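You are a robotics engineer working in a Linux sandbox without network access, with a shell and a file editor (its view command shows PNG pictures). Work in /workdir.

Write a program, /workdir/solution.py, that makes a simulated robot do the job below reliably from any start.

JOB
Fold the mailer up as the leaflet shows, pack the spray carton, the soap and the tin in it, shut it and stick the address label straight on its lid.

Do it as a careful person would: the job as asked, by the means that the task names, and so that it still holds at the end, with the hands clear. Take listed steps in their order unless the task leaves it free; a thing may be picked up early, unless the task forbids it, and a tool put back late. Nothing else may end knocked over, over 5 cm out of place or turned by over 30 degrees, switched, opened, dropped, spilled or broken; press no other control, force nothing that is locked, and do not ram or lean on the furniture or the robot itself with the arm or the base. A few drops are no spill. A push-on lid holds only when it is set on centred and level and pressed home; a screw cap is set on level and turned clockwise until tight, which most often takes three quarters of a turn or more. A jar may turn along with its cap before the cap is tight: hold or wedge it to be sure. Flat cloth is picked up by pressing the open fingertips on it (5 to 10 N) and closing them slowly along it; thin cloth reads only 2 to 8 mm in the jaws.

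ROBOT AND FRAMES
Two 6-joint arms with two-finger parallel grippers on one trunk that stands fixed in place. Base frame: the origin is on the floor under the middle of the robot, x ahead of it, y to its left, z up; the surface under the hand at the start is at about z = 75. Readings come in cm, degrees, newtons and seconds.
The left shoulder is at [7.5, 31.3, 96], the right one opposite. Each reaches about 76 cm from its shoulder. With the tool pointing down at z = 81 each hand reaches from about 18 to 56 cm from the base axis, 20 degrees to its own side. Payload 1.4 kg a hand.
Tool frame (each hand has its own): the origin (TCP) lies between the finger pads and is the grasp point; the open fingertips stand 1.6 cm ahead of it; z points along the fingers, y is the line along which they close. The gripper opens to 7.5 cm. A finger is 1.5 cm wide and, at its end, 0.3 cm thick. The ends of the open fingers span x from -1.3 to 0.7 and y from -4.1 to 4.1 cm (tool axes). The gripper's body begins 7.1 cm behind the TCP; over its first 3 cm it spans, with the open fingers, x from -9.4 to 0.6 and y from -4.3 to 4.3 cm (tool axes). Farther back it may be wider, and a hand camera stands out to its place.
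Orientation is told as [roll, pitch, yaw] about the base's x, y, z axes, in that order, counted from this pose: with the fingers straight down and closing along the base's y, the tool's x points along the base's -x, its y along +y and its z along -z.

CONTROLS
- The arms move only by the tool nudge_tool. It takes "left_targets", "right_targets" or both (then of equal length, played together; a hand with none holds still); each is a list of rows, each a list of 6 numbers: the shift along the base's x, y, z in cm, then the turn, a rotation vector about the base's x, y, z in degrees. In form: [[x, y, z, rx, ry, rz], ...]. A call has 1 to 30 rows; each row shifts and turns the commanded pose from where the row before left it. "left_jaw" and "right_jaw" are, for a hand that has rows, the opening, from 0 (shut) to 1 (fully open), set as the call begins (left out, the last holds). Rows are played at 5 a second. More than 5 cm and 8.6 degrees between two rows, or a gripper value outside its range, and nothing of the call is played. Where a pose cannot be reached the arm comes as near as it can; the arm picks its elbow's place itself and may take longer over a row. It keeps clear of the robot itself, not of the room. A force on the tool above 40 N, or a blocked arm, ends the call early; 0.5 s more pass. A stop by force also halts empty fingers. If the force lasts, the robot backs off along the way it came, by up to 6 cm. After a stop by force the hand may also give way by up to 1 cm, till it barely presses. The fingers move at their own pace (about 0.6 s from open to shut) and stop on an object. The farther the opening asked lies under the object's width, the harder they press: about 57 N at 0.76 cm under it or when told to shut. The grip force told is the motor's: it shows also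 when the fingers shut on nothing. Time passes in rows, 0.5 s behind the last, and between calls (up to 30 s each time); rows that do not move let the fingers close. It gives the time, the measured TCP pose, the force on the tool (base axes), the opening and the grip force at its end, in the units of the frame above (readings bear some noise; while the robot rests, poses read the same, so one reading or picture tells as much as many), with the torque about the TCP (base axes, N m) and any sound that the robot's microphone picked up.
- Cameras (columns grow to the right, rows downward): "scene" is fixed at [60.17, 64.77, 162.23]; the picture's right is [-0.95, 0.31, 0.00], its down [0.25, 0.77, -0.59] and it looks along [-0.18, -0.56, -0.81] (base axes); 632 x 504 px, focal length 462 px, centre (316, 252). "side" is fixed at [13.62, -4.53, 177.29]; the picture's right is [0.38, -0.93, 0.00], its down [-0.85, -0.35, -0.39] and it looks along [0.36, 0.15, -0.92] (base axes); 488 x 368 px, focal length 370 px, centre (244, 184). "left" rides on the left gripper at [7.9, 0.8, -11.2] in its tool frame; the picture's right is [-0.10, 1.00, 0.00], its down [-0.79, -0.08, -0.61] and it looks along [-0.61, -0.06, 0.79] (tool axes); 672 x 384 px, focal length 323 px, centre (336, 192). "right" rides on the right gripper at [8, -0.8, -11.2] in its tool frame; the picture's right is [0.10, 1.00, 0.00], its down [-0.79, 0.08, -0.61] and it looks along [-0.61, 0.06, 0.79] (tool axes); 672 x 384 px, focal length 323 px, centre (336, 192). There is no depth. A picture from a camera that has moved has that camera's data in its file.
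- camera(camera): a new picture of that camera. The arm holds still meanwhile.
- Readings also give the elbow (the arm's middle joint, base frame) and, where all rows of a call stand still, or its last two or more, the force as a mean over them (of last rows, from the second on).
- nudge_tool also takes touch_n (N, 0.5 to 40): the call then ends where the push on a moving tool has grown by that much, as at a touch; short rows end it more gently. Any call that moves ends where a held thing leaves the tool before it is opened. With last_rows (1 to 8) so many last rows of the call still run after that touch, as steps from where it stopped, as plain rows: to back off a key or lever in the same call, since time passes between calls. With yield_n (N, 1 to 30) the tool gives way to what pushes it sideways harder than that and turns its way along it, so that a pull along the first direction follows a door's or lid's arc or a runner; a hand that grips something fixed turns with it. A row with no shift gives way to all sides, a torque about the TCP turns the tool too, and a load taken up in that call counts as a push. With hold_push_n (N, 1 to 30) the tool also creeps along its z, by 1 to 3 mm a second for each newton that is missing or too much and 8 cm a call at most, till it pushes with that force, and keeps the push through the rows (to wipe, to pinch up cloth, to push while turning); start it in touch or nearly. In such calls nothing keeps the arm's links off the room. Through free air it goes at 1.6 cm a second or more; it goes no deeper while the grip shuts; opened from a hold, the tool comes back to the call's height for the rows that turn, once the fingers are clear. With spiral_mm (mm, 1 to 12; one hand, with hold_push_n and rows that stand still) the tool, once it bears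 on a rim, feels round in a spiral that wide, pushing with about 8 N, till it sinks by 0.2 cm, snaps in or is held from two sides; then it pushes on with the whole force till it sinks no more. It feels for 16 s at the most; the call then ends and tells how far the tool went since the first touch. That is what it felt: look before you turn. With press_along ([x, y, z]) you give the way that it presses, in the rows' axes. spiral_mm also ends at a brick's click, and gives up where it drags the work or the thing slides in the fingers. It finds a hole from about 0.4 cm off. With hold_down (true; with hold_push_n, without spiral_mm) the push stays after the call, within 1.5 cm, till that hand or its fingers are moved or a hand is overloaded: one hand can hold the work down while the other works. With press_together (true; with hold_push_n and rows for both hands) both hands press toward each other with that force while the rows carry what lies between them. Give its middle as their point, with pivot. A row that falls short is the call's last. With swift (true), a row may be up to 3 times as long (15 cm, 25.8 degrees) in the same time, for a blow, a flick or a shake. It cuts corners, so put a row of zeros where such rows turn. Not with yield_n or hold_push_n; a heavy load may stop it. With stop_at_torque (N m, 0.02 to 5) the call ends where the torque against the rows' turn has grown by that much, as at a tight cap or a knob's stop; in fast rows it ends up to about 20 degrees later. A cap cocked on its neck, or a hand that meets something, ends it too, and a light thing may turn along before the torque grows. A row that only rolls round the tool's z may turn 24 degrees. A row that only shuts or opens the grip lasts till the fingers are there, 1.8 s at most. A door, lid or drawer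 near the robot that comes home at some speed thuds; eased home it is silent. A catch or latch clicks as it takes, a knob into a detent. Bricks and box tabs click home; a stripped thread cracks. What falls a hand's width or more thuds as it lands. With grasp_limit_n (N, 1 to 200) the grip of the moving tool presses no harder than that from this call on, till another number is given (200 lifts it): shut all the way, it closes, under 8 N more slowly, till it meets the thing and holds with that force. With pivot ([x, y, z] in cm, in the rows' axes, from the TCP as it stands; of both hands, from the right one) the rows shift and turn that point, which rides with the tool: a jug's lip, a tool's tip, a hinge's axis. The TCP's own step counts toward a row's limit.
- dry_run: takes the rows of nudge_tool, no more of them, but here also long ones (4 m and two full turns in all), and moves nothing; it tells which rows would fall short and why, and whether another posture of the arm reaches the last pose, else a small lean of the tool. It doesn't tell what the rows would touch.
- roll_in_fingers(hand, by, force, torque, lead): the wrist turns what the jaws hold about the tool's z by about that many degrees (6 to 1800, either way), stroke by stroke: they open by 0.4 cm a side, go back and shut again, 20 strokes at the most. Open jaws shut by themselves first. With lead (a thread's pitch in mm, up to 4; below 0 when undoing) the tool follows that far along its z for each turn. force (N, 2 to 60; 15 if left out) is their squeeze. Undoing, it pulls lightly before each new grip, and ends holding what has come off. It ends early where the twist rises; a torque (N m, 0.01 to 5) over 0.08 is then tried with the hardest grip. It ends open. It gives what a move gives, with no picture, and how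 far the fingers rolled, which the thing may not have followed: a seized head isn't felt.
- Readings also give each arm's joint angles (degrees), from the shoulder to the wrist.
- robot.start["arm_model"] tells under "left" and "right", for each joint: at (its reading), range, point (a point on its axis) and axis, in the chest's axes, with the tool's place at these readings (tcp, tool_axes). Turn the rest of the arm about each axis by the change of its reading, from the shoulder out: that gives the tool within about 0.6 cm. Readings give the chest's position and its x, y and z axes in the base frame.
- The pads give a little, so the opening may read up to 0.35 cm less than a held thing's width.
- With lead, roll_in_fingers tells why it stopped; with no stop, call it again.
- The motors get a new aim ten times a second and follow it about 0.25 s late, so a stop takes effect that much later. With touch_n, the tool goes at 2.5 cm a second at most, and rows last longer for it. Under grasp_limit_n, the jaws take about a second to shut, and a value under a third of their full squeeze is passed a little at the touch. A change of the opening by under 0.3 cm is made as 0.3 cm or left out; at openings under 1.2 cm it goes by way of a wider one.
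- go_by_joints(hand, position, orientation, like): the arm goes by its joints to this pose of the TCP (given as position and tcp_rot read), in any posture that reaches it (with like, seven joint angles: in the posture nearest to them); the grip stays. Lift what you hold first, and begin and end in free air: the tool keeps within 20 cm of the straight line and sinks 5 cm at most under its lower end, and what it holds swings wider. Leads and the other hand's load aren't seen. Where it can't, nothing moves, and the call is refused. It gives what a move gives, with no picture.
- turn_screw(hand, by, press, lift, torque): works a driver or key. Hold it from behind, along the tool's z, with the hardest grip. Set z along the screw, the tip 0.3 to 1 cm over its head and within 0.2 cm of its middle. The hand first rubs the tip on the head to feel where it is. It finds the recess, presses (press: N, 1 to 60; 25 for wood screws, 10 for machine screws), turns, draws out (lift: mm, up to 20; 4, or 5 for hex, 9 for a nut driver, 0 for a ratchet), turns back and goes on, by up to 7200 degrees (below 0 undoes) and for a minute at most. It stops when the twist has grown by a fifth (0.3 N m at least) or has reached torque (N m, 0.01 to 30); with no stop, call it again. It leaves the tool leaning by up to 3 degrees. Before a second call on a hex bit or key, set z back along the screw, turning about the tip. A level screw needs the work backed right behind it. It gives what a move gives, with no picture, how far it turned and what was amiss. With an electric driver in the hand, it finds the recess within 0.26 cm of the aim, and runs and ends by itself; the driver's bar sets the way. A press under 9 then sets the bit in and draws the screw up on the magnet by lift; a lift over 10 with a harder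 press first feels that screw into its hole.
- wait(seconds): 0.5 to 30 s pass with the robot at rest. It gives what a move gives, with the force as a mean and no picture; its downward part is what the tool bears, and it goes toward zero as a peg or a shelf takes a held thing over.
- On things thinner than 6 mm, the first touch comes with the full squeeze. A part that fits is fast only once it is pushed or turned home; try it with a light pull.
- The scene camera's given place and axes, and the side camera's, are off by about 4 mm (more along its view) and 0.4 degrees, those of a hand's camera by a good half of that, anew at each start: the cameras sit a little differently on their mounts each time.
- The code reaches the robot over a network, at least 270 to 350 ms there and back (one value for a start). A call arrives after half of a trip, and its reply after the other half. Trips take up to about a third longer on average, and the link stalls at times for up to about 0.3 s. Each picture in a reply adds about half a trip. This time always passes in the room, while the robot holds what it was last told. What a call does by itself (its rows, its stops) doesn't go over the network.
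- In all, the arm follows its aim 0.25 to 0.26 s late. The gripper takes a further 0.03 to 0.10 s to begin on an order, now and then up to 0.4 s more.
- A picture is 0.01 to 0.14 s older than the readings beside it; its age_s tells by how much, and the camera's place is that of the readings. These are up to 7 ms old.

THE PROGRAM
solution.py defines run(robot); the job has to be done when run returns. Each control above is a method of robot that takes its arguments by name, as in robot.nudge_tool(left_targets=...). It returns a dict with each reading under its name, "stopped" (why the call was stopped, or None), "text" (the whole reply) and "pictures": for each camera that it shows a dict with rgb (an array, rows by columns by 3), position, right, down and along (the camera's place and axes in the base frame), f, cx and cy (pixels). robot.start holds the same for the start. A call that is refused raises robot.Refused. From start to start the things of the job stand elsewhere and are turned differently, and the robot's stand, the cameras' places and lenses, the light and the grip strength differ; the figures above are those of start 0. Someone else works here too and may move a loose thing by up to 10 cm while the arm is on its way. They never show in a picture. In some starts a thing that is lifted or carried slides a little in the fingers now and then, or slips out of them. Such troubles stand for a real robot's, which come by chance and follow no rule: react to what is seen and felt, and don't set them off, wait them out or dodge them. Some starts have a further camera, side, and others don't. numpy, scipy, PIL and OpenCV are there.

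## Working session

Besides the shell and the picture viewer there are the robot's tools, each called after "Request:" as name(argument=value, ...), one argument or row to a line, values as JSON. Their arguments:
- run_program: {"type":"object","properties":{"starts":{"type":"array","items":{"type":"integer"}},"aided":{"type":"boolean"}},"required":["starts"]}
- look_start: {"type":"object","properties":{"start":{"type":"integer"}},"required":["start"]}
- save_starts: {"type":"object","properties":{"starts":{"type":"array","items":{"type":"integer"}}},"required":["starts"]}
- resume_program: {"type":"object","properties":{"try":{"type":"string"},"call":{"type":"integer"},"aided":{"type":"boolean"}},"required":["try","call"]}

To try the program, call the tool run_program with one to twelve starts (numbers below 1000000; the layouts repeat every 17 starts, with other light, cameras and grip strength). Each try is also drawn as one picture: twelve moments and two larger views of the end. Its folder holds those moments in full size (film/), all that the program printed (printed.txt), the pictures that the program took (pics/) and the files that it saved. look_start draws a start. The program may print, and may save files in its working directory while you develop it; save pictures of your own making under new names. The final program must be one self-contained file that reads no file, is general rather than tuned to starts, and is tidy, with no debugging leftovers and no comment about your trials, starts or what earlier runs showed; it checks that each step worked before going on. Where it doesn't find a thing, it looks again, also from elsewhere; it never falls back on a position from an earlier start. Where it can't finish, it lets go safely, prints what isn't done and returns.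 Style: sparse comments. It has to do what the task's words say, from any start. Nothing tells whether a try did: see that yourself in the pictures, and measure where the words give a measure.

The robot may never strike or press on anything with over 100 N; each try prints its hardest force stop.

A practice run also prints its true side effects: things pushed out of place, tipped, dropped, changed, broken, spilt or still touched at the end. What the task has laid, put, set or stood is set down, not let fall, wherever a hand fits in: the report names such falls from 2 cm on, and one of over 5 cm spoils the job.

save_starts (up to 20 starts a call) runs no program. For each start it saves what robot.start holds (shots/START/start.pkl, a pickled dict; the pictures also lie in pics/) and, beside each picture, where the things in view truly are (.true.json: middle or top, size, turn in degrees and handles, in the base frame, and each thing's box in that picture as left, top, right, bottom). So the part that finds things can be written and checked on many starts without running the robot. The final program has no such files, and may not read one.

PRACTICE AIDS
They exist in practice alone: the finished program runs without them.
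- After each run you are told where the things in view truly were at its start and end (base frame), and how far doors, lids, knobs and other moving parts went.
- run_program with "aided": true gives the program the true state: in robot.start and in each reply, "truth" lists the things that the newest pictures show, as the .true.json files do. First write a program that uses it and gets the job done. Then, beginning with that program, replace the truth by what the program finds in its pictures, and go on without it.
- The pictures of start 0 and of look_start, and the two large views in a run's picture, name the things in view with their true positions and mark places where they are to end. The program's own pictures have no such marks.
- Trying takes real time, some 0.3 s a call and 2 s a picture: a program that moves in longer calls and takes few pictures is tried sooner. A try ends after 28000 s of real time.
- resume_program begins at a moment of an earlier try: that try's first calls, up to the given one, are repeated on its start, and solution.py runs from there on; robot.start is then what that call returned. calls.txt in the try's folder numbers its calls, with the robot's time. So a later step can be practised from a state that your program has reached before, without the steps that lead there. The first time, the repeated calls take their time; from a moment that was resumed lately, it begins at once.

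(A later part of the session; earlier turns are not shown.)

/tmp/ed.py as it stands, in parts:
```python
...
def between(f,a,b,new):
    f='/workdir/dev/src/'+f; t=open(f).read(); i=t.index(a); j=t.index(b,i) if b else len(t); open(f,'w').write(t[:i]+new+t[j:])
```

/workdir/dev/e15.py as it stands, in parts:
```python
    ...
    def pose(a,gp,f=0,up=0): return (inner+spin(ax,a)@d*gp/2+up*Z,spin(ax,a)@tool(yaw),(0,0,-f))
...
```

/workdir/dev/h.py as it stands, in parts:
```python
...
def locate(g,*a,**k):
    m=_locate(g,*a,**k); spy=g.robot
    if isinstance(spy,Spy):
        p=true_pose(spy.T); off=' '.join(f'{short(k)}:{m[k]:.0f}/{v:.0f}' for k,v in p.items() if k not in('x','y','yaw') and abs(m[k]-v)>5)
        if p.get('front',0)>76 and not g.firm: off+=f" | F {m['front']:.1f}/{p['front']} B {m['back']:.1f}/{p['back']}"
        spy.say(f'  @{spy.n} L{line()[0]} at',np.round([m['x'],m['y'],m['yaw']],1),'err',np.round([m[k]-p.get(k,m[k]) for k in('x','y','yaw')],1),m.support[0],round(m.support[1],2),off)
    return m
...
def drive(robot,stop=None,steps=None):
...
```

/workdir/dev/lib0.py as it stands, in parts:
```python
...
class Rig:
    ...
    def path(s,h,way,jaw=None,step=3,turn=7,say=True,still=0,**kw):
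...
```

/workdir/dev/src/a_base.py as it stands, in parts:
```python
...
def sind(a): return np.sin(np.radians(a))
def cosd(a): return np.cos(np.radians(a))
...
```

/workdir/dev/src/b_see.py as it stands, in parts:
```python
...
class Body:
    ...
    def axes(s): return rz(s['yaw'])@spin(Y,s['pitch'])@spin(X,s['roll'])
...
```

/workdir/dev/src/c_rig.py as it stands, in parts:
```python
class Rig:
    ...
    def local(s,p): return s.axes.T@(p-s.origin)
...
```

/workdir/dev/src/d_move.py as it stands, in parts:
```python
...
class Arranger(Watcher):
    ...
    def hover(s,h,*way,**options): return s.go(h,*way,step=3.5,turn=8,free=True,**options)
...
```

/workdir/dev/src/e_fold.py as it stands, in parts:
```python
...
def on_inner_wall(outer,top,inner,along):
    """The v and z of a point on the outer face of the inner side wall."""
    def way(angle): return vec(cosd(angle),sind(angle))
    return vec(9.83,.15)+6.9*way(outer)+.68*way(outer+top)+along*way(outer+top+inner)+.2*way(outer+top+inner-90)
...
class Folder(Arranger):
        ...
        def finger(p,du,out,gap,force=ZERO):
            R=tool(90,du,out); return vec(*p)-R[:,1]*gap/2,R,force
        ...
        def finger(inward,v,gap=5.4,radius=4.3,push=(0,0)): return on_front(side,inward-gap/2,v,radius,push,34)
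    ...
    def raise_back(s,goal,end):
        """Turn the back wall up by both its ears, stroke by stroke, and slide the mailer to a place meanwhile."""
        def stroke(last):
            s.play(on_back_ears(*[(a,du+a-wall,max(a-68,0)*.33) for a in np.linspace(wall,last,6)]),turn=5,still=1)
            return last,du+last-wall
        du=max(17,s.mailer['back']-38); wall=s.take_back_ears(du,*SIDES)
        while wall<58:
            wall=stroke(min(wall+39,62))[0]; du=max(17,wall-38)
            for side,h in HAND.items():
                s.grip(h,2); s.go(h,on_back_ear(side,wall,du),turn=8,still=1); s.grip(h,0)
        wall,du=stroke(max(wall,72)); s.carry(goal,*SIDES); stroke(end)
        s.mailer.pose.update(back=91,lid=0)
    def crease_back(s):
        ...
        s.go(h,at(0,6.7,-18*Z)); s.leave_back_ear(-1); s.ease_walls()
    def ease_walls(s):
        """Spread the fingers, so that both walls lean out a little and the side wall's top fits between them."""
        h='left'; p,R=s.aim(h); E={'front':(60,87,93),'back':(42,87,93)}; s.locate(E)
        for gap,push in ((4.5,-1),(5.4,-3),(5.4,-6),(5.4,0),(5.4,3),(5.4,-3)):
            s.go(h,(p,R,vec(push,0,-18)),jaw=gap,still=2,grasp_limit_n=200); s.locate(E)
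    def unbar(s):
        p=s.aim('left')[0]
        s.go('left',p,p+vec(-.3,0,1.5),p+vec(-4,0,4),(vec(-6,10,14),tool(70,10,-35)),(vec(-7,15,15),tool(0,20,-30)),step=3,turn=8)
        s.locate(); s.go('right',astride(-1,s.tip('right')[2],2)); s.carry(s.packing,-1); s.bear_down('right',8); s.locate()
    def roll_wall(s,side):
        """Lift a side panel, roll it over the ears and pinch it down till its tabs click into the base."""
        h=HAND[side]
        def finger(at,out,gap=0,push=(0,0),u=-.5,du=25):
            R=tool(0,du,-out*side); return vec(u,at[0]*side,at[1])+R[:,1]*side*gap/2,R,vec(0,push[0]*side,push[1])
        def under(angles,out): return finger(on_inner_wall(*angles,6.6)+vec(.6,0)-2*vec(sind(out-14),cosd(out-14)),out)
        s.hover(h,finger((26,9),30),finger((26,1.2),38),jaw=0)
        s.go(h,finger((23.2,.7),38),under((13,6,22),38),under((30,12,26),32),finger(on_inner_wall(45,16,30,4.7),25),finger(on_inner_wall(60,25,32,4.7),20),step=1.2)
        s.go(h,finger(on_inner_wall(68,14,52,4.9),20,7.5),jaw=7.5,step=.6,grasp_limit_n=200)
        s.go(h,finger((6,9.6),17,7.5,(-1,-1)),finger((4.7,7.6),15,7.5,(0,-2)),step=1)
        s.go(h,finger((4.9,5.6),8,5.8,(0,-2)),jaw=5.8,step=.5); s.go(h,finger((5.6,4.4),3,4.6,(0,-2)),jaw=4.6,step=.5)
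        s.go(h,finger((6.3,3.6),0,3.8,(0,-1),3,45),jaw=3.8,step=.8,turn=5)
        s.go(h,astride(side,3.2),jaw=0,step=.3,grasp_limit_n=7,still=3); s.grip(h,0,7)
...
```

Request:
resume_program(
  try="100_start74",
  call=237,
  aided=true,
)

```text
start 74: the program ran to its end; ended at 526 s after 75 calls; force stops 0; side effects: order box left front ear is still touched; order box left back ear is still touched; picture: runs/104_start74/film.png
truly, at the start (base frame, cm): mailer middle [27.7, 7.2, 75.1], turned -88.0 degrees; spray carton middle [53.5, 29.5, 75.9], turned 62.0 degrees; mailer inside top [28.1, 7.2, 75.3], turned -88.0 degrees; soap middle [31.9, -28.6, 75.8], turned 1.0 degrees; tin middle [49.7, 40.5, 75.8], turned 171.0 degrees; address label middle [43.6, -26.1, 82.5], turned -72.0 degrees; mailer right outer wall middle [28.1, -6.1, 75.1], turned to -0.0 degrees (shut 90.0, open 0.0); mailer right wall top middle [28.2, -9.9, 75.1], turned to 0.0 degrees (shut 90.0, open 0.0); mailer right inner wall middle [28.3, -13.6, 75.1], turned to 0.0 degrees (shut 90.0, open 0.0); mailer right front ear middle [19.1, -5.1, 75.1], turned to -0.0 degrees (shut 90.0, open 0.0); mailer right back ear middle [37.0, -4.6, 75.1], turned to 0.0 degrees (shut 90.0, open 0.0); mailer front wall middle [18.7, 6.9, 75.1], turned to -0.0 degrees (shut 90.0, open 0.0); mailer back wall middle [36.9, 7.4, 75.1], turned to -0.0 degrees (shut 90.0, open 0.0); mailer left outer wall middle [27.4, 20.5, 75.1], turned to -0.0 degrees (shut 90.0, open 0.0); mailer right lid wing middle [46.1, -3.6, 75.1], turned to 0.0 degrees (shut 90.0, open 0.0); mailer left wall top middle [27.3, 24.3, 75.1], turned to 0.0 degrees (shut 90.0, open 0.0)
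truly, at the end (base frame, cm): mailer middle [40.1, 17.9, 75.1], turned -90.0 degrees; spray carton middle [56.0, 34.7, 75.9], turned 51.0 degrees; mailer inside top [40.5, 17.9, 75.3], turned -90.0 degrees; soap middle [36.2, -41.5, 75.8], turned -23.0 degrees; tin middle [52.4, 45.9, 75.8], turned 176.0 degrees; address label middle [43.6, -26.1, 82.5], turned -72.0 degrees; mailer left front ear middle [36.9, 26.9, 78.5], turned to 99.9 degrees (shut 90.0, open 0.0); mailer left back ear middle [43.7, 27.4, 78.7], turned to 89.8 degrees (shut 90.0, open 0.0); mailer right lid wing middle [47.3, 6.6, 87.4], turned to 0.1 degrees (shut 90.0, open 0.0); mailer front wall middle [34.4, 17.9, 78.6], turned to 89.4 degrees (shut 90.0, open 0.0); mailer back wall middle [46.2, 17.9, 78.6], turned to 83.0 degrees (shut 90.0, open 0.0); mailer lid middle [47.3, 17.9, 87.5], turned to -0.2 degrees (shut 90.0, open 0.0); mailer left lid wing middle [47.3, 29.1, 87.4], turned to 0.0 degrees (shut 90.0, open 0.0); mailer left outer wall middle [40.1, 31.2, 75.2], turned to 0.4 degrees (shut 90.0, open 0.0); mailer left wall top middle [40.1, 35.0, 75.2], turned to 1.3 degrees (shut 90.0, open 0.0); mailer right back ear middle [43.6, 8.4, 78.7], turned to 90.0 degrees (shut 90.0, open 0.0)
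truly, parts that move: mailer right outer wall turns from 90 (shut) to 0 (open) degrees: -0 at the start, -0 to 0.3 on the way, 0.2 at the end; mailer right wall top turns from 90 (shut) to 0 (open) degrees: 0 at the start, 0 to 3.4 on the way, 3.4 at the end; mailer right inner wall turns from 90 (shut) to 0 (open) degrees: 0 at the start, 0 to 13.8 on the way, 13.7 at the end; mailer right front ear turns from 90 (shut) to 0 (open) degrees: -0 at the start, -0 to 103.5 on the way, 103.2 at the end; mailer right back ear turns from 90 (shut) to 0 (open) degrees: 0 at the start, 0 to 90.3 on the way, 90 at the end; mailer front wall turns from 90 (shut) to 0 (open) degrees: -0 at the start, -0 to 89.4 on the way, 89.4 at the end; mailer back wall turns from 90 (shut) to 0 (open) degrees: -0 at the start, -0 to 92.3 on the way, 83 at the end; mailer left outer wall turns from 90 (shut) to 0 (open) degrees: -0 at the start, -0 to 0.4 on the way, 0.4 at the end
```

```bash
cd /workdir; python3 dev/o.py 103 238:400 v | cut -c1-200;  python3 dev/o.py 104 256:400 v | cut -c1-200
```

```text
### 103_start68
#238 L112 l [2.3 9.4 4.4] e [-0.9 -0.2 -0.8] F [-1 1 9] g 0.2 | @=(40.7, 2.7, 1, 0) back=91 lbear=88 rbear=90
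#238 L112 r [2.3 -9.4 4.4] e [-0.6 -0 -0.8] F [-2 0 8] g 0.2 |
#239 L129 r [2.3 -9.4 4.4] e [-0.6 0.1 -0.8] F [0 -2 0] g 0.2 | @=(40.8, 2.7, 1, 0)
#240 grip r 2.0 0.1
#241 L130 r [3.3 -9.4 5.3] e [0.2 0.1 0.4] F [-1 0 -3] g 2.0 |
#242 grip r 0.16 57.1
#243 L15 r [3.3 -9.4 5.3] e [0.1 -0 0.3] F [-3 -1 10] g 0.16 |
#244 L107 l [2.3 9.4 4.4] e [-0.9 -0.3 -0.7] F [-3 2 1] g 0.2 |
#245 grip l 3.52 0.0
#246 L108 l [0.3 16.4 13.4] e [0 -0 0.1] F [-4 -1 0] g 3.52 | lid=-1
#247 L131 l [-7 15 15] e [0.4 -0.1 0.6] F [5 0 1] g 7.52 |
 @251 L131 at [40.6 2.9 0.7] err [-0.2 0.2 -0.3] 851 0.95 rfear:96/103 lid:6/-1
#252 L10 l [-1.3 4 8] e [0.1 -0.4 0.2] F [1 0 2] g 7.52 | rfear=103
#253 L134 l [-1.3 4 6.6] e [-0 -0.2 0] F [-2 0 10] g 7.52 | lfear=106
#254 L135 l [-0.9 4 6.6] e [0.3 0 -0.1] F [0 -2 12] g 6.68 | front=80 lfear=103
#255 L135 l [-0.4 4 6.4] e [0.6 0.2 -0.3] F [-3 -3 14] g 5.84 | front=89 lbear=89 lfear=99
#256 L135 l [-0 4 6.2] e [0.5 0.3 -0.3] F [-5 -1 18] g 5.04 | front=92 lbear=88 lfear=97
#257 L136 l [-0 4 6.2] e [0.4 0.3 -0.4] F [-5 -1 20] g 5.04 |
#258 L107 r [4.1 -9.3 5.3] e [0.3 0.2 0.4] F [0 0 0] g 0.16 |
#259 grip r 3.48 0.0
#260 L108 r [2.1 -16.3 14.3] e [0.2 0.1 -0] F [-3 0 -2] g 3.48 |
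 @264 L139 at [40.6 3 0.9] err [-0.2 0.3 -0.1] 585 0.89 rfear:96/103 lfear:103/97 lid:6/-1 | F 92.6/92.4 B 85.9/90.8
#265 L141 l [0 4 6.2] e [0 0.3 -0.5] F [3 -1 19] g 4.56 | back=92 lid=0
 @269 L141 at [40.6 3 0.9] err [-0.2 0.3 -0.1] 586 0.88 rfear:96/103 lfear:103/97 back:86/92 lid:9/-0 | F 92.7/92.4 B 85.9/92.4
#270 L141 l [0 4 6.2] e [0.1 0.3 -0.3] F [4 0 18] g 5.4 | back=88 front=90 lfear=98
 @274 L141 at [40.7 3 0.8] err [-0.1 0.3 -0.2] 583 0.86 rfear:96/103 lfear:103/98 | F 89.5/90.0 B 85.5/87.3
#275 L141 l [0 4 6.2] e [-0.1 0.3 -0.3] F [1 -2 20] g 5.4 | lfear=97
 @279 L141 at [40.6 3 0.8] err [-0.2 0.3 -0.2] 603 0.9 rfear:96/103 lfear:103/97 | F 89.7/89.8 B 85.6/87.6
#280 L141 l [-0 4 6.2] e [0.4 0.2 -0.2] F [-2 -2 19] g 5.4 | back=86 front=91
 @284 L141 at [40.6 3 0.8] err [-0.2 0.3 -0.2] 476 0.66 rfear:96/103 lfear:103/97 | F 91.7/91.3 B 85.3/86.1
#285 L141 l [0 4 6.2] e [0.7 0.2 -0.2] F [-2 -2 18] g 5.44 | back=85 front=92 lfear=96
 @289 L141 at [40.4 3 0.9] err [-0.4 0.3 -0.1] 712 0.91 rfear:96/103 lfear:103/96 | F 95.0/92.4 B 85.8/84.8
#290 L141 l [-0 4 6.2] e [0.5 0.4 -0.3] F [5 0 16] g 5.4 | lbear=85 lfear=95
 @294 L141 at [40.4 3 1] err [-0.4 0.3 0] 709 0.91 rfear:96/103 lfear:103/95 | F 95.4/92.3 B 86.1/85.0
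== end call 294 t 483 real 161 | back=85 front=92 lbear=85 lfear=95 @40.8,2.7,1
### 104_start74
#256 L112 l [2.3 9.4 4.4] e [-0.8 0.1 -0.7] F [1 1 8] g 0.22 | @=(40.1, 17.9, 0, 0)
#256 L112 r [2.3 -9.4 4.4] e [-0.8 0.4 -0.6] F [2 2 4] g 0.2 |
#257 L129 r [2.3 -9.4 4.4] e [-0.7 0.4 -0.4] F [0 0 -3] g 0.2 |
#258 grip r 1.99 0.0
#259 L130 r [3.3 -9.4 5.3] e [0 0.4 0.5] F [-3 -4 2] g 1.99 | back=90
#260 grip r 0.2 59.0 rbear=90
#261 L15 r [3.3 -9.4 5.3] e [-0.3 0.5 -0.3] F [-2 0 14] g 0.2 |
#262 L107 l [2.3 9.4 4.4] e [-0.6 0.1 -0.6] F [-2 1 1] g 0.22 |
#263 grip l 3.5 0.0
#264 L108 l [0.3 16.4 13.4] e [-0.2 -0.1 0] F [-6 -4 -2] g 3.5 | lid=-1
#265 L131 l [-7 15 15] e [0.5 0.1 0.3] F [4 1 0] g 7.5 |
 @269 L131 at [40.3 18.2 -0.2] err [0.2 0.3 -0.2] 662 0.91 lfear:87/103
#270 L10 l [-1.2 4 8] e [0.2 -0.2 0.1] F [0 1 2] g 7.5 |
#271 L134 l [-1.2 4 6.6] e [0.1 -0.1 0.5] F [0 -1 11] g 7.5 | lfear=106
#272 L135 l [-0.8 4 6.6] e [-0.2 -0.1 0.3] F [-1 -1 14] g 6.69 | front=74 lfear=107
#273 L135 l [-0.4 4 6.4] e [-0.3 -0.1 0.4] F [-3 -2 16] g 5.85 | front=80 lfear=106
#274 L135 l [-0 4 6.2] e [-0.4 0 0.4] F [-5 -2 20] g 4.98 | front=86 lbear=89 lfear=104
#275 L136 l [-0 4 6.2] e [-0.5 0 0.4] F [-1 1 21] g 4.98 | lbear=90
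#276 L107 r [4.6 -9.6 5.3] e [0 0.3 0.1] F [-4 -5 2] g 0.2 |
#277 grip r 3.5 0.1 lid=-2
#278 L108 r [2.6 -16.6 14.3] e [0 -0 0.3] F [-4 -2 -3] g 3.5 | lbear=91 lid=-1
 @282 L139 at [40.3 18.3 -0] err [0.2 0.4 -0] 510 0.86 lfear:87/104 | F 86.3/86.0 B 89.3/90.1
#283 L141 l [-0 4 6.2] e [-0.5 -0.2 0.3] F [2 -3 21] g 4.45 | back=92 front=89
 @287 L141 at [40.3 18.4 -0] err [0.2 0.5 -0] 545 0.97 lfear:87/104 | F 89.2/88.6 B 91.4/92.3
#288 L141 l [-0 4 6.2] e [-0.8 -0.2 0.5] F [2 -3 22] g 5.4 | back=90 front=83 lid=0
 @292 L141 at [40.4 18.3 0.1] err [0.3 0.4 0.1] 566 0.92 lfear:87/104 | F 84.8/82.6 B 89.8/90.0
#293 L141 l [-0 4 6.2] e [-1.1 -0.2 0.4] F [3 1 23] g 5.4 | front=82
 @297 L141 at [40.4 18.3 0] err [0.3 0.4 0] 595 0.97 lfear:87/104 | F 84.0/82.2 B 90.2/90.5
#298 L141 l [-0 4 6.2] e [-0.8 -0.1 0.5] F [-1 1 23] g 5.38 | front=83
 @302 L141 at [40.3 18.3 0] err [0.2 0.4 0] 533 0.88 lfear:87/104 | F 85.4/83.0 B 89.4/89.9
#303 L141 l [-0 4 6.2] e [-0.2 0 0.4] F [-3 0 21] g 5.4 | back=85 front=88 lbear=90 lfear=102
 @307 L141 at [40.3 18.3 -0.1] err [0.2 0.4 -0.1] 625 0.92 lfear:87/101 | F 89.2/88.6 B 82.9/83.8
#308 L141 l [0 4 6.2] e [-0.2 0 0.4] F [3 -1 21] g 5.4 | back=83 front=89 lfear=100
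 @312 L141 at [40.3 18.3 -0.1] err [0.2 0.4 -0.1] 642 0.92 lfear:87/100 | F 89.1/89.4 B 82.1/83.0
== end call 312 t 524 real 137 | back=83 front=89 lfear=100 @40.1,17.9,0
```

```bash
cd /workdir; cat > /tmp/e.py <<'EOF'
import sys; sys.path.insert(0,'/tmp'); from ed import *
between('e_fold.py','    def ease_walls(s):','    def unbar(s):','''    def ease_walls(s):
        """Spread and shift the fingers till both walls lean out a little, so that the side wall's top fits between them."""
        h='left'; p,R=s.aim(h); gap,push=s.gap(h),0
        for _ in range(7):
            mailer=s.locate({'front':(66,87,90),'back':(42,87,90)}); front,back=mailer['front'],mailer['back']
            if min(front,back)<70: break
            if max(abs(front-87),abs(back-87))<2: return True
            if abs(front+back-174)>2.2:
                gap=np.clip(gap+(front+back-174)/8.2,3.6,6.6); s.go(h,s.aim(h),(p,R,vec(push,0,-18)),jaw=gap,still=2,grasp_limit_n=200); continue
            way=np.sign(back-front); goal=s.tip(h)[0]-.04*push+.045*(back-front)
            while (goal-s.tip(h)[0]+.04*push)*way>0 and push*way<10:
                push+=.7*way; s.go(h,(p,R,vec(push,0,-18)),still=1)
            push-=2*way; s.go(h,(p,R,vec(push,0,-18)))
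        return False
''')
sub('e_fold.py',"s.mailer.pose.update(back=91,lid=0)","s.mailer.pose.pop('lid',0); s.mailer.pose['back']=91")
sub('e_fold.py',"""h='left'; p,R=s.aim(h); gap,push=s.gap(h),0
        for _ in range(7):
            mailer=s.locate(""","""h='left'; p,R=s.arms[h].goal; gap,push=s.gap(h),0
        def hold(**options): s.go(h,(s.local(p),s.axes.T@R,vec(push,0,-18)),**options)
        for _ in range(7):
            mailer=s.locate(""")
sub('e_fold.py',"s.go(h,s.aim(h),(p,R,vec(push,0,-18)),jaw=gap,still=2,grasp_limit_n=200); continue","hold(jaw=gap,still=2,grasp_limit_n=200); continue")
sub('e_fold.py',"push+=.7*way; s.go(h,(p,R,vec(push,0,-18)),still=1)","push+=.7*way; hold(still=1)")
sub('e_fold.py',"push-=2*way; s.go(h,(p,R,vec(push,0,-18)))","push-=2*way; hold()")
EOF
python3 /tmp/e.py; cat > solution.py <<'EOF'
import sys; sys.path.insert(0,'/workdir/dev'); import h
def run(robot): h.drive(robot,stop='pack')
EOF
```

```text
(no output)
```

Request:
resume_program(
  try="100_start68",
  call=219,
  aided=true,
)

```text
start 68: the program ran to its end; ended at 627 s after 156 calls; force stops 1, the hardest at 40 N; side effects: none; picture: runs/105_start68/film.png
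truly, at the start (base frame, cm): mailer middle [40.9, 7.9, 75.1], turned -83.0 degrees; spray carton middle [49.9, 41.5, 75.9], turned 58.0 degrees; mailer inside top [41.3, 7.9, 75.3], turned -83.0 degrees; soap middle [39.6, -22.9, 75.8], turned -104.0 degrees; tin middle [52.5, 30.7, 75.8], turned 67.0 degrees; address label middle [61.0, -28.2, 82.5], turned -57.0 degrees; mailer right front ear middle [33.5, -5.2, 75.1], turned to -0.0 degrees (shut 90.0, open 0.0); mailer left front ear middle [30.5, 18.7, 75.1], turned to -0.0 degrees (shut 90.0, open 0.0); mailer left outer wall middle [39.2, 21.1, 75.1], turned to -0.0 degrees (shut 90.0, open 0.0); mailer left wall top middle [38.7, 24.8, 75.1], turned to 0.0 degrees (shut 90.0, open 0.0); mailer left inner wall middle [38.2, 28.5, 75.1], turned to 0.0 degrees (shut 90.0, open 0.0); mailer right wall top middle [43.0, -9.1, 75.1], turned to 0.0 degrees (shut 90.0, open 0.0); mailer right outer wall middle [42.5, -5.3, 75.1], turned to -0.0 degrees (shut 90.0, open 0.0); mailer right inner wall middle [43.5, -12.8, 75.1], turned to 0.0 degrees (shut 90.0, open 0.0); mailer front wall middle [31.9, 6.7, 75.1], turned to 0.0 degrees (shut 90.0, open 0.0); mailer left back ear middle [48.2, 20.9, 75.1], turned to 0.0 degrees (shut 90.0, open 0.0)
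truly, at the end (base frame, cm): mailer middle [41.6, 3.1, 75.1], turned -90.0 degrees; spray carton middle [49.9, 41.5, 75.9], turned 58.0 degrees; mailer inside top [42.0, 3.1, 75.3], turned -90.0 degrees; soap middle [37.1, -32.7, 75.8], turned -117.0 degrees; tin middle [52.5, 30.7, 75.8], turned 67.0 degrees; address label middle [61.0, -28.2, 82.5], turned -57.0 degrees; mailer right lid wing middle [47.4, -8.2, 87.5], turned to 0.0 degrees (shut 90.0, open 0.0); mailer left lid wing middle [47.5, 14.3, 87.5], turned to 0.0 degrees (shut 90.0, open 0.0); mailer left wall top middle [41.6, 12.6, 82.1], turned to 88.1 degrees (shut 90.0, open 0.0); mailer right wall top middle [41.6, -6.4, 82.1], turned to 88.8 degrees (shut 90.0, open 0.0); mailer left front ear middle [38.5, 12.6, 78.5], turned to 89.5 degrees (shut 90.0, open 0.0); mailer left outer wall middle [41.6, 12.9, 78.6], turned to 89.6 degrees (shut 90.0, open 0.0); mailer right outer wall middle [41.6, -6.8, 78.6], turned to 89.6 degrees (shut 90.0, open 0.0); mailer left inner wall middle [41.6, 12.2, 78.7], turned to 91.3 degrees (shut 90.0, open 0.0); mailer right inner wall middle [41.6, -6.1, 78.7], turned to 90.6 degrees (shut 90.0, open 0.0); mailer left back ear middle [44.8, 12.6, 78.5], turned to 89.5 degrees (shut 90.0, open 0.0)
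truly, parts that move: mailer right front ear turns from 90 (shut) to 0 (open) degrees: -0 at the start, -0 to 103.5 on the way, 89.5 at the end; mailer left front ear turns from 90 (shut) to 0 (open) degrees: -0 at the start, -0 to 104.8 on the way, 89.5 at the end; mailer left outer wall turns from 90 (shut) to 0 (open) degrees: -0 at the start, -0 to 90.5 on the way, 89.6 at the end; mailer left wall top turns from 90 (shut) to 0 (open) degrees: 0 at the start, 0 to 89.2 on the way, 88.1 at the end; mailer left inner wall turns from 90 (shut) to 0 (open) degrees: 0 at the start, 0 to 135.6 on the way, 91.3 at the end; mailer right wall top turns from 90 (shut) to 0 (open) degrees: 0 at the start, 0 to 91.3 on the way, 88.8 at the end; mailer right outer wall turns from 90 (shut) to 0 (open) degrees: -0 at the start, -0 to 90.5 on the way, 89.6 at the end; mailer right inner wall turns from 90 (shut) to 0 (open) degrees: 0 at the start, 0 to 135 on the way, 90.6 at the end
```

Request:
resume_program(
  try="100_start74",
  call=237,
  aided=true,
)

```text
start 74: the program ran to its end; ended at 606 s after 110 calls; force stops 0; side effects: none; picture: runs/106_start74/film.png
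truly, at the start (base frame, cm): mailer middle [27.7, 7.2, 75.1], turned -88.0 degrees; spray carton middle [53.5, 29.5, 75.9], turned 62.0 degrees; mailer inside top [28.1, 7.2, 75.3], turned -88.0 degrees; soap middle [31.9, -28.6, 75.8], turned 1.0 degrees; tin middle [49.7, 40.5, 75.8], turned 171.0 degrees; address label middle [43.6, -26.1, 82.5], turned -72.0 degrees; mailer right outer wall middle [28.1, -6.1, 75.1], turned to -0.0 degrees (shut 90.0, open 0.0); mailer right wall top middle [28.2, -9.9, 75.1], turned to 0.0 degrees (shut 90.0, open 0.0); mailer right inner wall middle [28.3, -13.6, 75.1], turned to 0.0 degrees (shut 90.0, open 0.0); mailer right front ear middle [19.1, -5.1, 75.1], turned to -0.0 degrees (shut 90.0, open 0.0); mailer right back ear middle [37.0, -4.6, 75.1], turned to 0.0 degrees (shut 90.0, open 0.0); mailer front wall middle [18.7, 6.9, 75.1], turned to -0.0 degrees (shut 90.0, open 0.0); mailer back wall middle [36.9, 7.4, 75.1], turned to -0.0 degrees (shut 90.0, open 0.0); mailer left outer wall middle [27.4, 20.5, 75.1], turned to -0.0 degrees (shut 90.0, open 0.0); mailer right lid wing middle [46.1, -3.6, 75.1], turned to 0.0 degrees (shut 90.0, open 0.0); mailer left wall top middle [27.3, 24.3, 75.1], turned to 0.0 degrees (shut 90.0, open 0.0)
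truly, at the end (base frame, cm): mailer middle [41.6, 9.6, 75.1], turned -91.0 degrees; spray carton middle [56.0, 34.7, 75.9], turned 51.0 degrees; mailer inside top [42.0, 9.6, 75.3], turned -91.0 degrees; soap middle [36.2, -41.5, 75.8], turned -23.0 degrees; tin middle [52.4, 45.9, 75.8], turned 176.0 degrees; address label middle [43.6, -26.1, 82.5], turned -72.0 degrees; mailer right lid wing middle [47.3, -1.8, 87.5], turned to 0.1 degrees (shut 90.0, open 0.0); mailer left lid wing middle [47.7, 20.7, 87.5], turned to 0.0 degrees (shut 90.0, open 0.0); mailer right wall top middle [41.4, 0.1, 82.0], turned to 91.0 degrees (shut 90.0, open 0.0); mailer left wall top middle [41.8, 19.1, 82.1], turned to 89.1 degrees (shut 90.0, open 0.0); mailer left front ear middle [38.6, 19.1, 78.5], turned to 89.5 degrees (shut 90.0, open 0.0); mailer right outer wall middle [41.4, -0.3, 78.6], turned to 89.6 degrees (shut 90.0, open 0.0); mailer left outer wall middle [41.8, 19.4, 78.6], turned to 89.6 degrees (shut 90.0, open 0.0); mailer right inner wall middle [41.4, 0.4, 78.6], turned to 88.4 degrees (shut 90.0, open 0.0); mailer left inner wall middle [41.7, 18.7, 78.7], turned to 90.3 degrees (shut 90.0, open 0.0); mailer right back ear middle [44.6, 0.0, 78.5], turned to 89.5 degrees (shut 90.0, open 0.0)
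truly, parts that move: mailer right outer wall turns from 90 (shut) to 0 (open) degrees: -0 at the start, -0 to 90.4 on the way, 89.6 at the end; mailer right wall top turns from 90 (shut) to 0 (open) degrees: 0 at the start, 0 to 98.8 on the way, 91 at the end; mailer right inner wall turns from 90 (shut) to 0 (open) degrees: 0 at the start, 0 to 110.2 on the way, 88.4 at the end; mailer right front ear turns from 90 (shut) to 0 (open) degrees: -0 at the start, -0 to 103.5 on the way, 89.6 at the end; mailer right back ear turns from 90 (shut) to 0 (open) degrees: 0 at the start, 0 to 93 on the way, 89.5 at the end; mailer front wall turns from 90 (shut) to 0 (open) degrees: -0 at the start, -0 to 89.1 on the way, 89.1 at the end; mailer back wall turns from 90 (shut) to 0 (open) degrees: -0 at the start, -0 to 90.9 on the way, 86.8 at the end; mailer left outer wall turns from 90 (shut) to 0 (open) degrees: -0 at the start, -0 to 90.5 on the way, 89.6 at the end
```

```bash
cd /workdir; python3 dev/o.py 105 257:400 v | cut -c1-200;  python3 dev/o.py 106 275:400 v | cut -c1-200
```

```text
### 105_start68
#257 L136 l [-0 4 6.2] e [0.1 0.2 -0.4] F [-1 -1 20] g 4.92 |
#258 L107 r [4 -9.4 5.3] e [0.3 0.2 0.2] F [1 1 0] g 0.16 |
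#259 grip r 3.48 0.1
#260 L108 r [2 -16.4 14.3] e [0.3 0.1 -0.1] F [-6 -1 -2] g 3.48 |
 @264 L142 at [40.7 3.1 0.8] err [-0.1 0.4 -0.2] 482 0.88 rfear:96/103 lfear:104/98 | F 92.9/92.4 B 90.4/91.2
#265 L140 l [-0 3.9 6.2] e [0.3 0.3 -0.2] F [-3 -2 21] g 6.0 | @=(40.8, 2.7, 0, 0) back=85 front=90 lbear=89 lfear=97 lid=0
 @269 L142 at [40.8 3.1 0.7] err [-0 0.4 0.7] 724 0.93 rfear:96/103 lfear:104/97 | F 89.0/90.0 B 84.7/84.4
#270 L140 l [-0.1 3.8 6.2] e [0.3 0.2 -0.2] F [-3 0 21] g 6.0 | back=84
#271 L140 l [-0.1 3.8 6.2] e [0.2 0.3 -0.2] F [0 -1 20] g 6.0 |
#272 L140 l [-0.1 3.8 6.2] e [0.1 0.3 -0.3] F [0 -1 21] g 6.0 |
#273 L140 l [-0.1 3.8 6.2] e [0.1 0.3 -0.3] F [0 0 22] g 6.0 |
#274 L140 l [-0.1 3.8 6.2] e [0.1 0.4 -0.3] F [0 -1 22] g 6.0 |
#275 L140 l [-0.1 3.8 6.2] e [0.1 0.3 -0.3] F [2 -1 21] g 6.0 |
#276 L140 l [-0.1 3.8 6.2] e [-0.1 0.3 -0.3] F [1 -1 22] g 6.0 | back=85 front=89
#277 L140 l [-0.1 3.8 6.2] e [-0.1 0.3 -0.3] F [6 -1 22] g 6.0 |
#278 L140 l [-0.1 3.8 6.2] e [-0.2 0.3 -0.3] F [5 1 22] g 6.0 | back=86
#279 L140 l [-0.1 3.8 6.2] e [-0.2 0.3 -0.2] F [5 0 22] g 6.0 | front=88
#280 L140 l [-0.1 3.8 6.2] e [-0.2 0.3 -0.3] F [3 -1 21] g 6.0 |
 @284 L142 at [40.6 3.1 0.7] err [-0.2 0.4 0.7] 500 0.67 rfear:96/103 lfear:104/97 | F 90.4/88.4 B 86.1/86.1
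#285 L140 l [0.1 3.8 6.2] e [-0.2 0.3 -0.2] F [4 -1 22] g 6.36 | back=84 front=87
 @289 L142 at [40.7 3.2 0.7] err [-0.1 0.5 0.7] 710 0.93 rfear:96/103 lfear:104/97 | F 86.8/86.9 B 84.7/84.5
#290 L140 l [-0 3.8 6.2] e [-0.2 0.3 -0.2] F [2 0 21] g 6.04 | back=86 front=88
 @294 L142 at [40.6 3.1 0.7] err [-0.2 0.4 0.7] 476 0.63 rfear:96/103 lfear:104/97 | F 90.0/88.2 B 86.1/86.1
#295 L140 l [0.1 3.8 6.2] e [-0.2 0.3 -0.2] F [2 -1 22] g 6.04 |
#296 L140 l [0.1 3.8 6.2] e [-0.4 0.3 -0.2] F [3 0 22] g 6.04 | back=87 front=87
#297 L140 l [0.1 3.8 6.2] e [-0.4 0.3 -0.2] F [5 0 22] g 6.04 | lfear=98
#298 L140 l [0.1 3.8 6.2] e [-0.5 0.3 -0.2] F [7 0 22] g 6.04 | back=88
#299 L140 l [0.1 3.8 6.2] e [-0.5 0.3 -0.2] F [4 -1 22] g 6.04 |
 @303 L142 at [40.7 3.1 0.7] err [-0.1 0.4 0.7] 572 0.87 rfear:96/103 lfear:104/98 | F 85.4/86.6 B 87.4/87.7
== roll_wall -1 call 303 t 496 | back=88 front=87 lfear=98 @40.8,2.7,0
#304 L10 r [-0.5 -26 1.2] e [0.3 0.3 0.3] F [0 1 2] g 0.0 |
#305 L163 r [-0.5 -11.4 11.1] e [-0.1 -0.3 -0.1] F [-5 -4 0] g 0.0 | rinn=52 rout=54 rtop=15
#306 L164 r [-0.5 -12.8 9.6] e [0.4 0.3 0.5] F [0 0 4] g 7.52 | rinn=44 rout=73 rtop=11
#307 L165 r [-0.5 -8.3 6.6] e [0.4 -0.1 -0] F [-2 -2 2] g 7.52 | lbear=90 rinn=76 rout=90 rtop=17
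#308 L166 r [-0.5 -7.8 5.2] e [0.2 0.3 -0.1] F [-1 0 1] g 5.8 | rinn=100 rtop=14
#309 L166 r [-0.5 -7.9 4.3] e [0.1 0.3 -0] F [-3 -3 1] g 4.6 | rfear=101 rinn=116
#310 L167 r [3 -8.2 3.6] e [-0.7 0 -0.6] F [1 2 2] g 3.84 | @=(40.8, 2.8, 1, 0) rfear=90 rinn=134 rout=89 rtop=12
#311 L168 r [3 -9.5 3.2] e [-0.6 0.9 -0.3] F [1 3 -2] g 2.32 | rinn=135 rout=90 rtop=24
#312 grip r 2.24 5.1 rinn=134 rtop=26
== seat_wall -1 call 312 t 519 | rfear=90 rinn=134 rout=90 rtop=26 @40.8,2.8,1
#313 L173 r [3 -9.5 3.2] e [-0.6 0.8 -0.3] F [1 3 -2] g 2.24 |
#314 grip r 0.8 56.8 lbear=91 rinn=124 rtop=55
#315 L173 r [3 -9.5 3.2] e [-0.5 0.1 -0.3] F [1 6 -2] g 0.92 | rinn=121 rtop=58
#316 L174 r [3 -9.5 2] e [-0.3 -0.2 -0.3] F [-3 2 22] g 0.88 | rinn=117 rtop=63
#317 grip r 1.24 2.0 rinn=107 rtop=70
#318 L175 r [3 -9.5 2.2] e [-0.1 0.3 -0.4] F [2 2 0] g 1.2 | rinn=109 rtop=68
#319 L173 r [3 -9.5 3.2] e [-0.4 0.3 -0.2] F [-1 0 -1] g 1.2 | rinn=119 rtop=56
#320 grip r 0.84 33.8 rinn=122 rtop=58
#321 L173 r [3 -9.5 3.2] e [-0.3 0.1 -0.1] F [-1 4 0] g 0.84 | @=(40.8, 2.7, 1, 0) rinn=121
#322 L174 r [3 -9.5 2] e [-0.5 -0.2 0.4] F [-10 0 27] g 0.84 | rinn=120 rtop=60
 !! 323 ['heard: click, click']
#323 grip r 1.2 0.2 rinn=89 rtop=91
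#324 L175 r [3 -9.5 2.2] e [-0.6 0.1 -0.6] F [0 1 2] g 1.24 |
#325 grip r 0.88 32.4 rinn=90
== unbar call 325 t 542 | rinn=90 rtop=91 @40.8,2.7,1
#326 L154 l [-7 15 15] e [0.1 -0.1 0.4] F [4 0 0] g 6.08 | rtop=90
 @330 L155 at [40.7 3 1.2] err [-0.1 0.3 0.2] 729 0.87 lfear:104/98
#331 L155 r [3 -9.5 1.5] e [-0.5 0.2 -0] F [-3 0 8] g 0.88 | @=(40.9, 2.7, 2, 0)
#332 L188 r [3.6 -9.6 1.5] e [-0.1 0.2 -0] F [-3 -1 6] g 0.88 | @=(42.1, 2.6, 0, 0)
#333 L15 r [3 -9.5 1.5] e [-0.2 0.1 -0] F [-2 -1 11] g 0.88 |
 @337 L155 at [42 2.9 0.5] err [-0.1 0.3 0.5] 662 0.74 lfear:104/98
== roll_wall 1 call 337 t 556 | @42.1,2.6,0
#338 L10 l [-0.5 26 1.2] e [-0.2 0.1 0] F [-1 -2 2] g 0.0 | linn=20
#339 L163 l [-0.5 11.4 11.1] e [0.2 0.3 0] F [-5 3 -1] g 0.0 | linn=46 lout=56 ltop=14
#340 L164 l [-0.5 12.8 9.6] e [0.5 -0.1 0.5] F [0 0 4] g 7.52 | linn=40 lout=73 ltop=10
#341 L165 l [-0.5 8.3 6.6] e [0.5 -0 0.1] F [-4 3 2] g 7.52 | linn=72 lout=90 ltop=16
#342 L166 l [-0.5 7.8 5.2] e [0.4 -0.1 0.2] F [-3 3 2] g 5.8 | linn=97 ltop=15
#343 L166 l [-0.5 7.9 4.3] e [0.3 -0.3 0.1] F [-1 2 3] g 4.6 | linn=114 lout=87 ltop=14
#344 L167 l [3 8.2 3.6] e [-0.8 -0.4 -0.4] F [0 -1 3] g 3.8 | @=(42.2, 2.6, 0, 0) lfear=91 linn=132 lout=89 ltop=12
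#345 L168 l [3 9.5 3.2] e [-0.3 -1.1 0.1] F [1 -4 0] g 2.2 | lbear=90 lfear=90 linn=136 lout=90 ltop=22
#346 grip l 2.16 5.8 @=(42.3, 2.6, 0, 0) linn=135 ltop=24
== seat_wall 1 call 346 t 579 | lfear=90 linn=135 lout=90 ltop=24 @42.3,2.6,0
#347 L173 l [3 9.5 3.2] e [-0.3 -1.1 0.1] F [2 -4 0] g 2.16 |
#348 grip l 0.84 46.6 linn=125 ltop=53
#349 L173 l [3 9.5 3.2] e [-0.2 -0.4 0] F [2 -5 0] g 0.96 | linn=121 ltop=57
#350 L174 l [3 9.5 2] e [-0.1 -0.3 -0.5] F [0 -4 16] g 0.92 | linn=119 ltop=61
#351 grip l 1.2 0.1 linn=109 ltop=69
#352 L175 l [3 9.5 2.2] e [-0.2 -0.3 -0.6] F [2 -3 -1] g 1.2 | linn=114 ltop=65
#353 L173 l [3 9.5 3.2] e [-0.3 -0.5 -0.1] F [-1 -1 -4] g 1.2 | @=(42.3, 2.7, 0, 0) linn=120 ltop=55
#354 grip l 0.8 56.7 @=(42.3, 2.8, 0, 0) linn=122 ltop=57
#355 L173 l [3 9.5 3.2] e [-0.3 -0.2 -0] F [0 -4 0] g 0.92 | linn=120 ltop=59
#356 L174 l [3 9.5 2] e [-0.2 -0.1 -0.6] F [1 -5 15] g 0.92 | linn=116 ltop=64
#357 grip l 1.36 9.5 linn=105 ltop=70
 !! 358 ['stopped in row 4 (left hand): the held thing left the tool; the commanded pose is now the measured one']
#359 L175 l [3 9.5 2.2] e [-0.3 -0.3 -0.5] F [1 1 3] g 1.2 | @=(42.3, 2.9, 0, 1) linn=113 ltop=65
#360 L173 l [3 9.5 3.2] e [-0.5 -0.1 -0.4] F [2 -2 0] g 1.2 | @=(42.2, 2.9, 1, 1) linn=118 ltop=57
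#361 grip l 0.84 34.3 linn=121 ltop=58
#362 L173 l [3 9.5 3.2] e [-0.4 -0.1 -0.3] F [1 -4 0] g 0.84 | ltop=59
#363 L174 l [3 9.5 2] e [-0.7 0 -0.1] F [-8 -2 25] g 0.84 | @=(42.2, 2.9, 0, 1) linn=120 ltop=60
 !! 364 ['heard: click, click', 'stopped in row 1 (left hand): the force on the tool passed its limit at 40 N (the readings are from after the stop); the commanded pose is now the measured one']
#364 grip l 1.24 0.1 linn=90 ltop=89
#365 L175 l [3 9.5 2.2] e [-0.8 -0.2 -0.9] F [-1 0 3] g 1.2 | @=(42.1, 2.9, 0, 1)
#366 grip l 0.88 34.0 linn=91
== leave_walls call 366 t 614 | linn=91 ltop=89 @42.1,2.9,0
#367 L190 l [2.2 9.4 1.3] e [-0 0 0] F [2 3 12] g 0.88 | rinn=91
#367 L190 r [2.3 -9.1 1.6] e [0.1 0 0.1] F [-4 -4 5] g 0.88 |
#368 L188 l [1.8 9.4 1.3] e [0.1 -0 0.2] F [3 -2 3] g 0.88 | @=(41.8, 2.9, 0, 2) rinn=90
#368 L188 r [1.7 -9 1.6] e [0.2 -0.1 0.3] F [3 2 0] g 0.88 |
#369 L190 l [2.2 9.4 1.3] e [0 -0.1 0.2] F [2 0 0] g 2.56 | @=(41.6, 3.1, 0, 0) ltop=88 rinn=91 rtop=89
#369 L190 r [2.3 -9.1 1.6] e [-0.1 -0 0.2] F [2 1 -1] g 2.56 |
#370 L191 l [-5 14 13] e [-0.7 0.6 -0.5] F [-4 1 -2] g 2.56 |
#370 L191 r [-5 -14 13] e [-0.2 -0.2 -0] F [1 2 -1] g 2.56 |
#371 L87 l [-6 22 18] e [-0.8 0.5 -0.7] F [-7 0 -3] g 2.56 |
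#371 L87 r [-6 -22 18] e [-0.3 -0.2 -0.4] F [-4 0 -1] g 2.56 |
 @375 L192 at [41.5 3.3 0] err [-0.1 0.2 0] 927 0.87
== end call 375 t 624 real 354 | @41.6,3.1,0
### 106_start74
#275 L136 l [0 4 6.2] e [-0.5 -0 0.4] F [-3 0 21] g 5.01 | lbear=91
#276 L107 r [4.3 -9.6 5.3] e [0.1 0.4 0.5] F [-2 -3 3] g 0.2 |
#277 grip r 3.5 0.0 lid=-2
#278 L108 r [2.3 -16.6 14.3] e [-0.1 -0 0.1] F [-3 -3 -3] g 3.5 |
 @282 L142 at [40.5 18.4 0.3] err [0.2 0.5 0.3] 513 0.87 lfear:87/104 | F 86.5/86.1 B 89.7/90.8
#283 L140 l [-0 3.9 6.2] e [-0.5 -0.1 0.4] F [-5 0 22] g 4.98 |
#284 L140 l [-0 3.9 6.2] e [-0.4 -0.1 0.4] F [-3 0 21] g 4.98 | lbear=92
#285 L140 l [-0 3.9 6.2] e [-0.4 -0.1 0.3] F [-2 1 21] g 4.98 | back=90 front=87 lbear=91
#286 L140 l [-0 3.9 6.2] e [-0.4 -0.1 0.3] F [-6 0 22] g 4.98 |
#287 L140 l [-0 3.9 6.2] e [-0.3 -0 0.4] F [-6 0 21] g 5.01 | back=89 lfear=103 lid=-1
#288 L140 l [-0 3.9 6.2] e [-0.3 0 0.3] F [-7 -1 21] g 5.01 | front=88
#289 L140 l [-0 3.9 6.2] e [-0.1 0 0.4] F [-8 -1 21] g 5.01 | back=88 front=87 lfear=102
#290 L140 l [-0 3.9 6.2] e [-0.1 -0 0.4] F [-5 1 21] g 5.01 | front=88
 @294 L142 at [40.5 18.3 0.2] err [0.2 0.4 0.2] 619 0.95 lfear:87/102 | F 88.5/87.7 B 86.4/87.5
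== roll_wall -1 call 294 t 508 | back=88 front=88 lfear=102 @40.3,17.9,0
#295 L10 r [-0.5 -26 1.2] e [-0.1 -0.1 0.4] F [0 1 3] g 0.0 | back=87
#296 L163 r [-0.5 -11.4 11.1] e [-0.2 -0.2 -0.3] F [-4 -5 1] g 0.0 | @=(40.4, 17.9, 0, 0) rinn=27 rout=69 rtop=11
#297 L164 r [-0.5 -12.8 9.6] e [0.3 0.1 0.4] F [2 3 0] g 7.5 | rinn=22 rout=85 rtop=8
#298 L165 r [-0.5 -8.3 6.6] e [-0 -0.7 -0.5] F [-3 -6 2] g 7.5 | rbear=93 rinn=34 rout=90 rtop=66
#299 L166 r [-0.5 -7.8 5.2] e [-0.3 0.4 -0.3] F [-4 -6 2] g 5.8 | rfear=102 rinn=31 rtop=86
#300 L166 r [-0.5 -7.9 4.3] e [-0.3 0.5 -0.2] F [-5 -6 0] g 4.62 | rfear=94 rinn=33 rtop=98
#301 L167 r [3 -8.2 3.6] e [-1.8 0.1 -0.3] F [-2 -1 2] g 3.64 | @=(40.6, 17.8, 1, 0) lbear=90 lfear=99 rfear=93 rinn=50 rtop=99
#302 L168 r [3 -9.5 3.2] e [-0.8 0.7 0] F [0 4 0] g 2.35 | @=(40.8, 17.8, 2, 0) lfear=97 rbear=90 rfear=90 rinn=64 rout=89 rtop=98
#303 grip r 2.35 5.9
== seat_wall -1 call 303 t 531 | lfear=97 rfear=90 rinn=64 rout=89 rtop=98 @40.8,17.8,2
#304 L173 r [3 -9.5 3.2] e [-0.8 0.7 0] F [1 4 1] g 2.35 |
#305 grip r 0.87 58.8 @=(41.0, 17.9, 3, 0) front=89 lbear=92 lfear=98 rinn=110 rout=90 rtop=70
#306 L173 r [3 -9.5 3.2] e [-0.5 0.1 0.2] F [0 5 -1] g 0.92 | @=(41.0, 17.8, 3, 0) lbear=91
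 !! 307 ['heard: click, click']
#307 L174 r [3 -9.5 2] e [-0.6 -0.1 -0.6] F [-3 3 20] g 0.98 | lfear=97 rinn=96 rtop=84
#308 grip r 1.23 0.1 rinn=88 rtop=92
#309 L175 r [3 -9.5 2.2] e [-0.4 0.1 -0.2] F [-2 -3 3] g 1.23 | lbear=92 lfear=98
#310 grip r 0.9 31.0 rinn=89
== unbar call 310 t 543 | lbear=92 rinn=89 rtop=92 @41.0,17.8,3
#311 L154 l [-7 15 15] e [0.3 0.2 0.4] F [3 2 0] g 5.04 | @=(41.1, 17.9, 2, 0)
 @315 L155 at [41.3 18.3 2.2] err [0.1 0.4 0.2] 724 0.9 lfear:87/98
#316 L155 r [3 -9.5 2] e [-0.3 0.1 0] F [-5 -5 3] g 0.9 | @=(42.2, 17.9, 3, 0)
#317 L188 r [2.5 -17.9 2] e [-0 0.1 0] F [1 3 -1] g 0.87 | @=(42.7, 9.6, 1, 0)
#318 L15 r [3 -9.5 2] e [-0.1 0.3 -0.1] F [2 3 6] g 0.87 |
 @322 L155 at [42.8 10 0.4] err [0.1 0.4 -0.6] 730 0.91 lfear:87/98
== roll_wall 1 call 322 t 558 | @42.7,9.6,1
#323 L10 l [-0.5 26 1.2] e [-0.2 0.1 0] F [-3 -3 2] g 0.0 |
#324 L163 l [-0.5 11.4 11.1] e [0.4 0.3 0.4] F [-1 2 -1] g 0.0 | @=(42.7, 9.6, 0, 0) linn=39 lout=60 ltop=12
#325 L164 l [-0.5 12.8 9.6] e [0.6 0.4 0.3] F [0 -1 3] g 7.5 | linn=33 lout=77 ltop=9
#326 L165 l [-0.5 8.3 6.6] e [0.4 0.4 0] F [-1 2 4] g 7.5 | lbear=94 linn=47 lout=90 ltop=46
#327 L166 l [-0.5 7.8 5.2] e [0.4 -0.1 0] F [-3 3 2] g 5.8 | linn=48 ltop=68
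#328 L166 l [-0.5 7.9 4.3] e [0.3 -0.4 0.1] F [-3 2 2] g 4.59 | lbear=93 lfear=95 lout=88 ltop=82
#329 L167 l [3 8.2 3.6] e [-0.6 -0.4 -0.5] F [-1 0 2] g 3.81 | @=(42.9, 9.6, 0, 0) lbear=90 lfear=90 linn=49 lout=89 ltop=98
#330 L168 l [3 9.5 3.2] e [-0.2 -1.1 -0.1] F [-2 -3 3] g 2.24 | @=(42.9, 9.5, -1, 0) lbear=89 linn=66 ltop=96
#331 grip l 2.21 10.8
== seat_wall 1 call 331 t 581 | lbear=89 lfear=90 linn=66 lout=89 ltop=96 @42.9,9.5,-1
#332 L173 l [3 9.5 3.2] e [-0.2 -1.1 -0.1] F [0 -1 3] g 2.21 |
#333 grip l 0.84 58.1 @=(43.1, 9.5, -1, 0) lbear=90 linn=110 lout=90 ltop=70
#334 L173 l [3 9.5 3.2] e [0 -0.4 -0.1] F [-2 -3 2] g 0.92 | linn=109 ltop=71
 !! 335 ['heard: click, click']
#335 L174 l [3 9.5 2] e [0 -0.2 -0.3] F [0 -3 18] g 0.95 | @=(43.1, 9.6, -1, 0) linn=96 ltop=84
#336 grip l 1.18 0.1 linn=90 ltop=90
#337 L175 l [3 9.5 2.2] e [0.2 -0.1 -0.4] F [1 -1 1] g 1.2 |
#338 grip l 0.87 36.1 @=(43.0, 9.6, -1, 0)
== leave_walls call 338 t 594 | linn=90 ltop=90 @43.0,9.6,-1
#339 L190 l [3.1 9.3 1.8] e [0 -0.1 -0] F [-5 4 4] g 0.87 | @=(43.0, 9.7, -1, 0)
#339 L190 r [1.5 -9.2 1.9] e [0.2 -0.1 0.1] F [2 -2 4] g 0.9 |
#340 L188 l [1.8 9.3 1.8] e [-0.1 -0.1 -0] F [1 0 0] g 0.87 | @=(41.6, 9.7, -1, 0)
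#340 L188 r [0.1 -9.2 1.9] e [0.1 -0.1 0.1] F [4 1 0] g 0.9 |
#341 L190 l [3.1 9.3 1.8] e [0.1 -0.1 0.2] F [0 0 -1] g 2.58 | @=(41.6, 9.6, -1, 0) ltop=89 rinn=88 rtop=91
#341 L190 r [1.5 -9.2 1.9] e [-0.1 0 0.2] F [2 1 -2] g 2.58 |
#342 L191 l [-5 14 13] e [0.2 -0.1 0.2] F [-2 -1 -2] g 2.58 |
#342 L191 r [-5 -14 13] e [-0.2 0.1 0.2] F [0 0 -2] g 2.58 |
#343 L87 l [-6 22 18] e [0.1 0 0.1] F [-6 -1 -3] g 2.58 |
#343 L87 r [-6 -22 18] e [-0.2 0.1 0.1] F [-2 0 -3] g 2.58 |
 @347 L192 at [41.8 9.9 -1.1] err [0.2 0.3 -0.1] 1227 0.93
== end call 347 t 604 real 267 | @41.6,9.6,-1
```

```bash
cd /workdir; cat > /tmp/e.py <<'EOF'
import sys; sys.path.insert(0,'/tmp'); from ed import *
between('e_fold.py','        def under(angles,out)','        s.go(h,finger((6.3,3.6)','''        def under(angles,out,depth): return finger(on_inner_wall(*angles,6.6)+vec(.3*depth,0)-depth*vec(sind(out-14),cosd(out-14)),out)
        s.hover(h,finger((26,9),30),finger((26,1.2),38),jaw=0)
        s.go(h,finger((23.2,.7),38),under((0,8,30),38,2),step=1.2)
        s.go(h,under((3,12,44),38,3.3),step=1.2)
        s.go(h,under((28,11,32),32,3.3),step=1.2)
        s.go(h,finger(on_inner_wall(45,11,35,3.6),25),finger(on_inner_wall(62,11,35,3.7),20),step=1.2)
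        s.go(h,finger(on_inner_wall(74,12,38,3.8),20,7.5),jaw=7.5,step=.6,grasp_limit_n=200)
        s.go(h,finger((6.3,9.9),17,7.5,(-1,-1)),finger((4.6,7.5),15,7.5,(0,-2)),step=1)
        s.go(h,finger((4.6,5.5),8,5.8,(0,-2)),jaw=5.8,step=.5); s.go(h,finger((5.4,4.3),3,4.6,(0,-2)),jaw=4.6,step=.5)
''')
sub('e_fold.py',"if max(abs(front-87),abs(back-87))<2: return True","if max(abs(front-87.3),abs(back-86.7))<2.4: return True")
sub('e_fold.py',"if abs(front+back-174)>2.2:","if abs(front+back-174)>2.8:")
EOF
python3 /tmp/e.py; cat > solution.py <<'EOF'
import sys; sys.path.insert(0,'/workdir/dev'); import h
def run(robot): h.drive(robot,stop='leave_walls')
EOF
```

```text
(no output)
```

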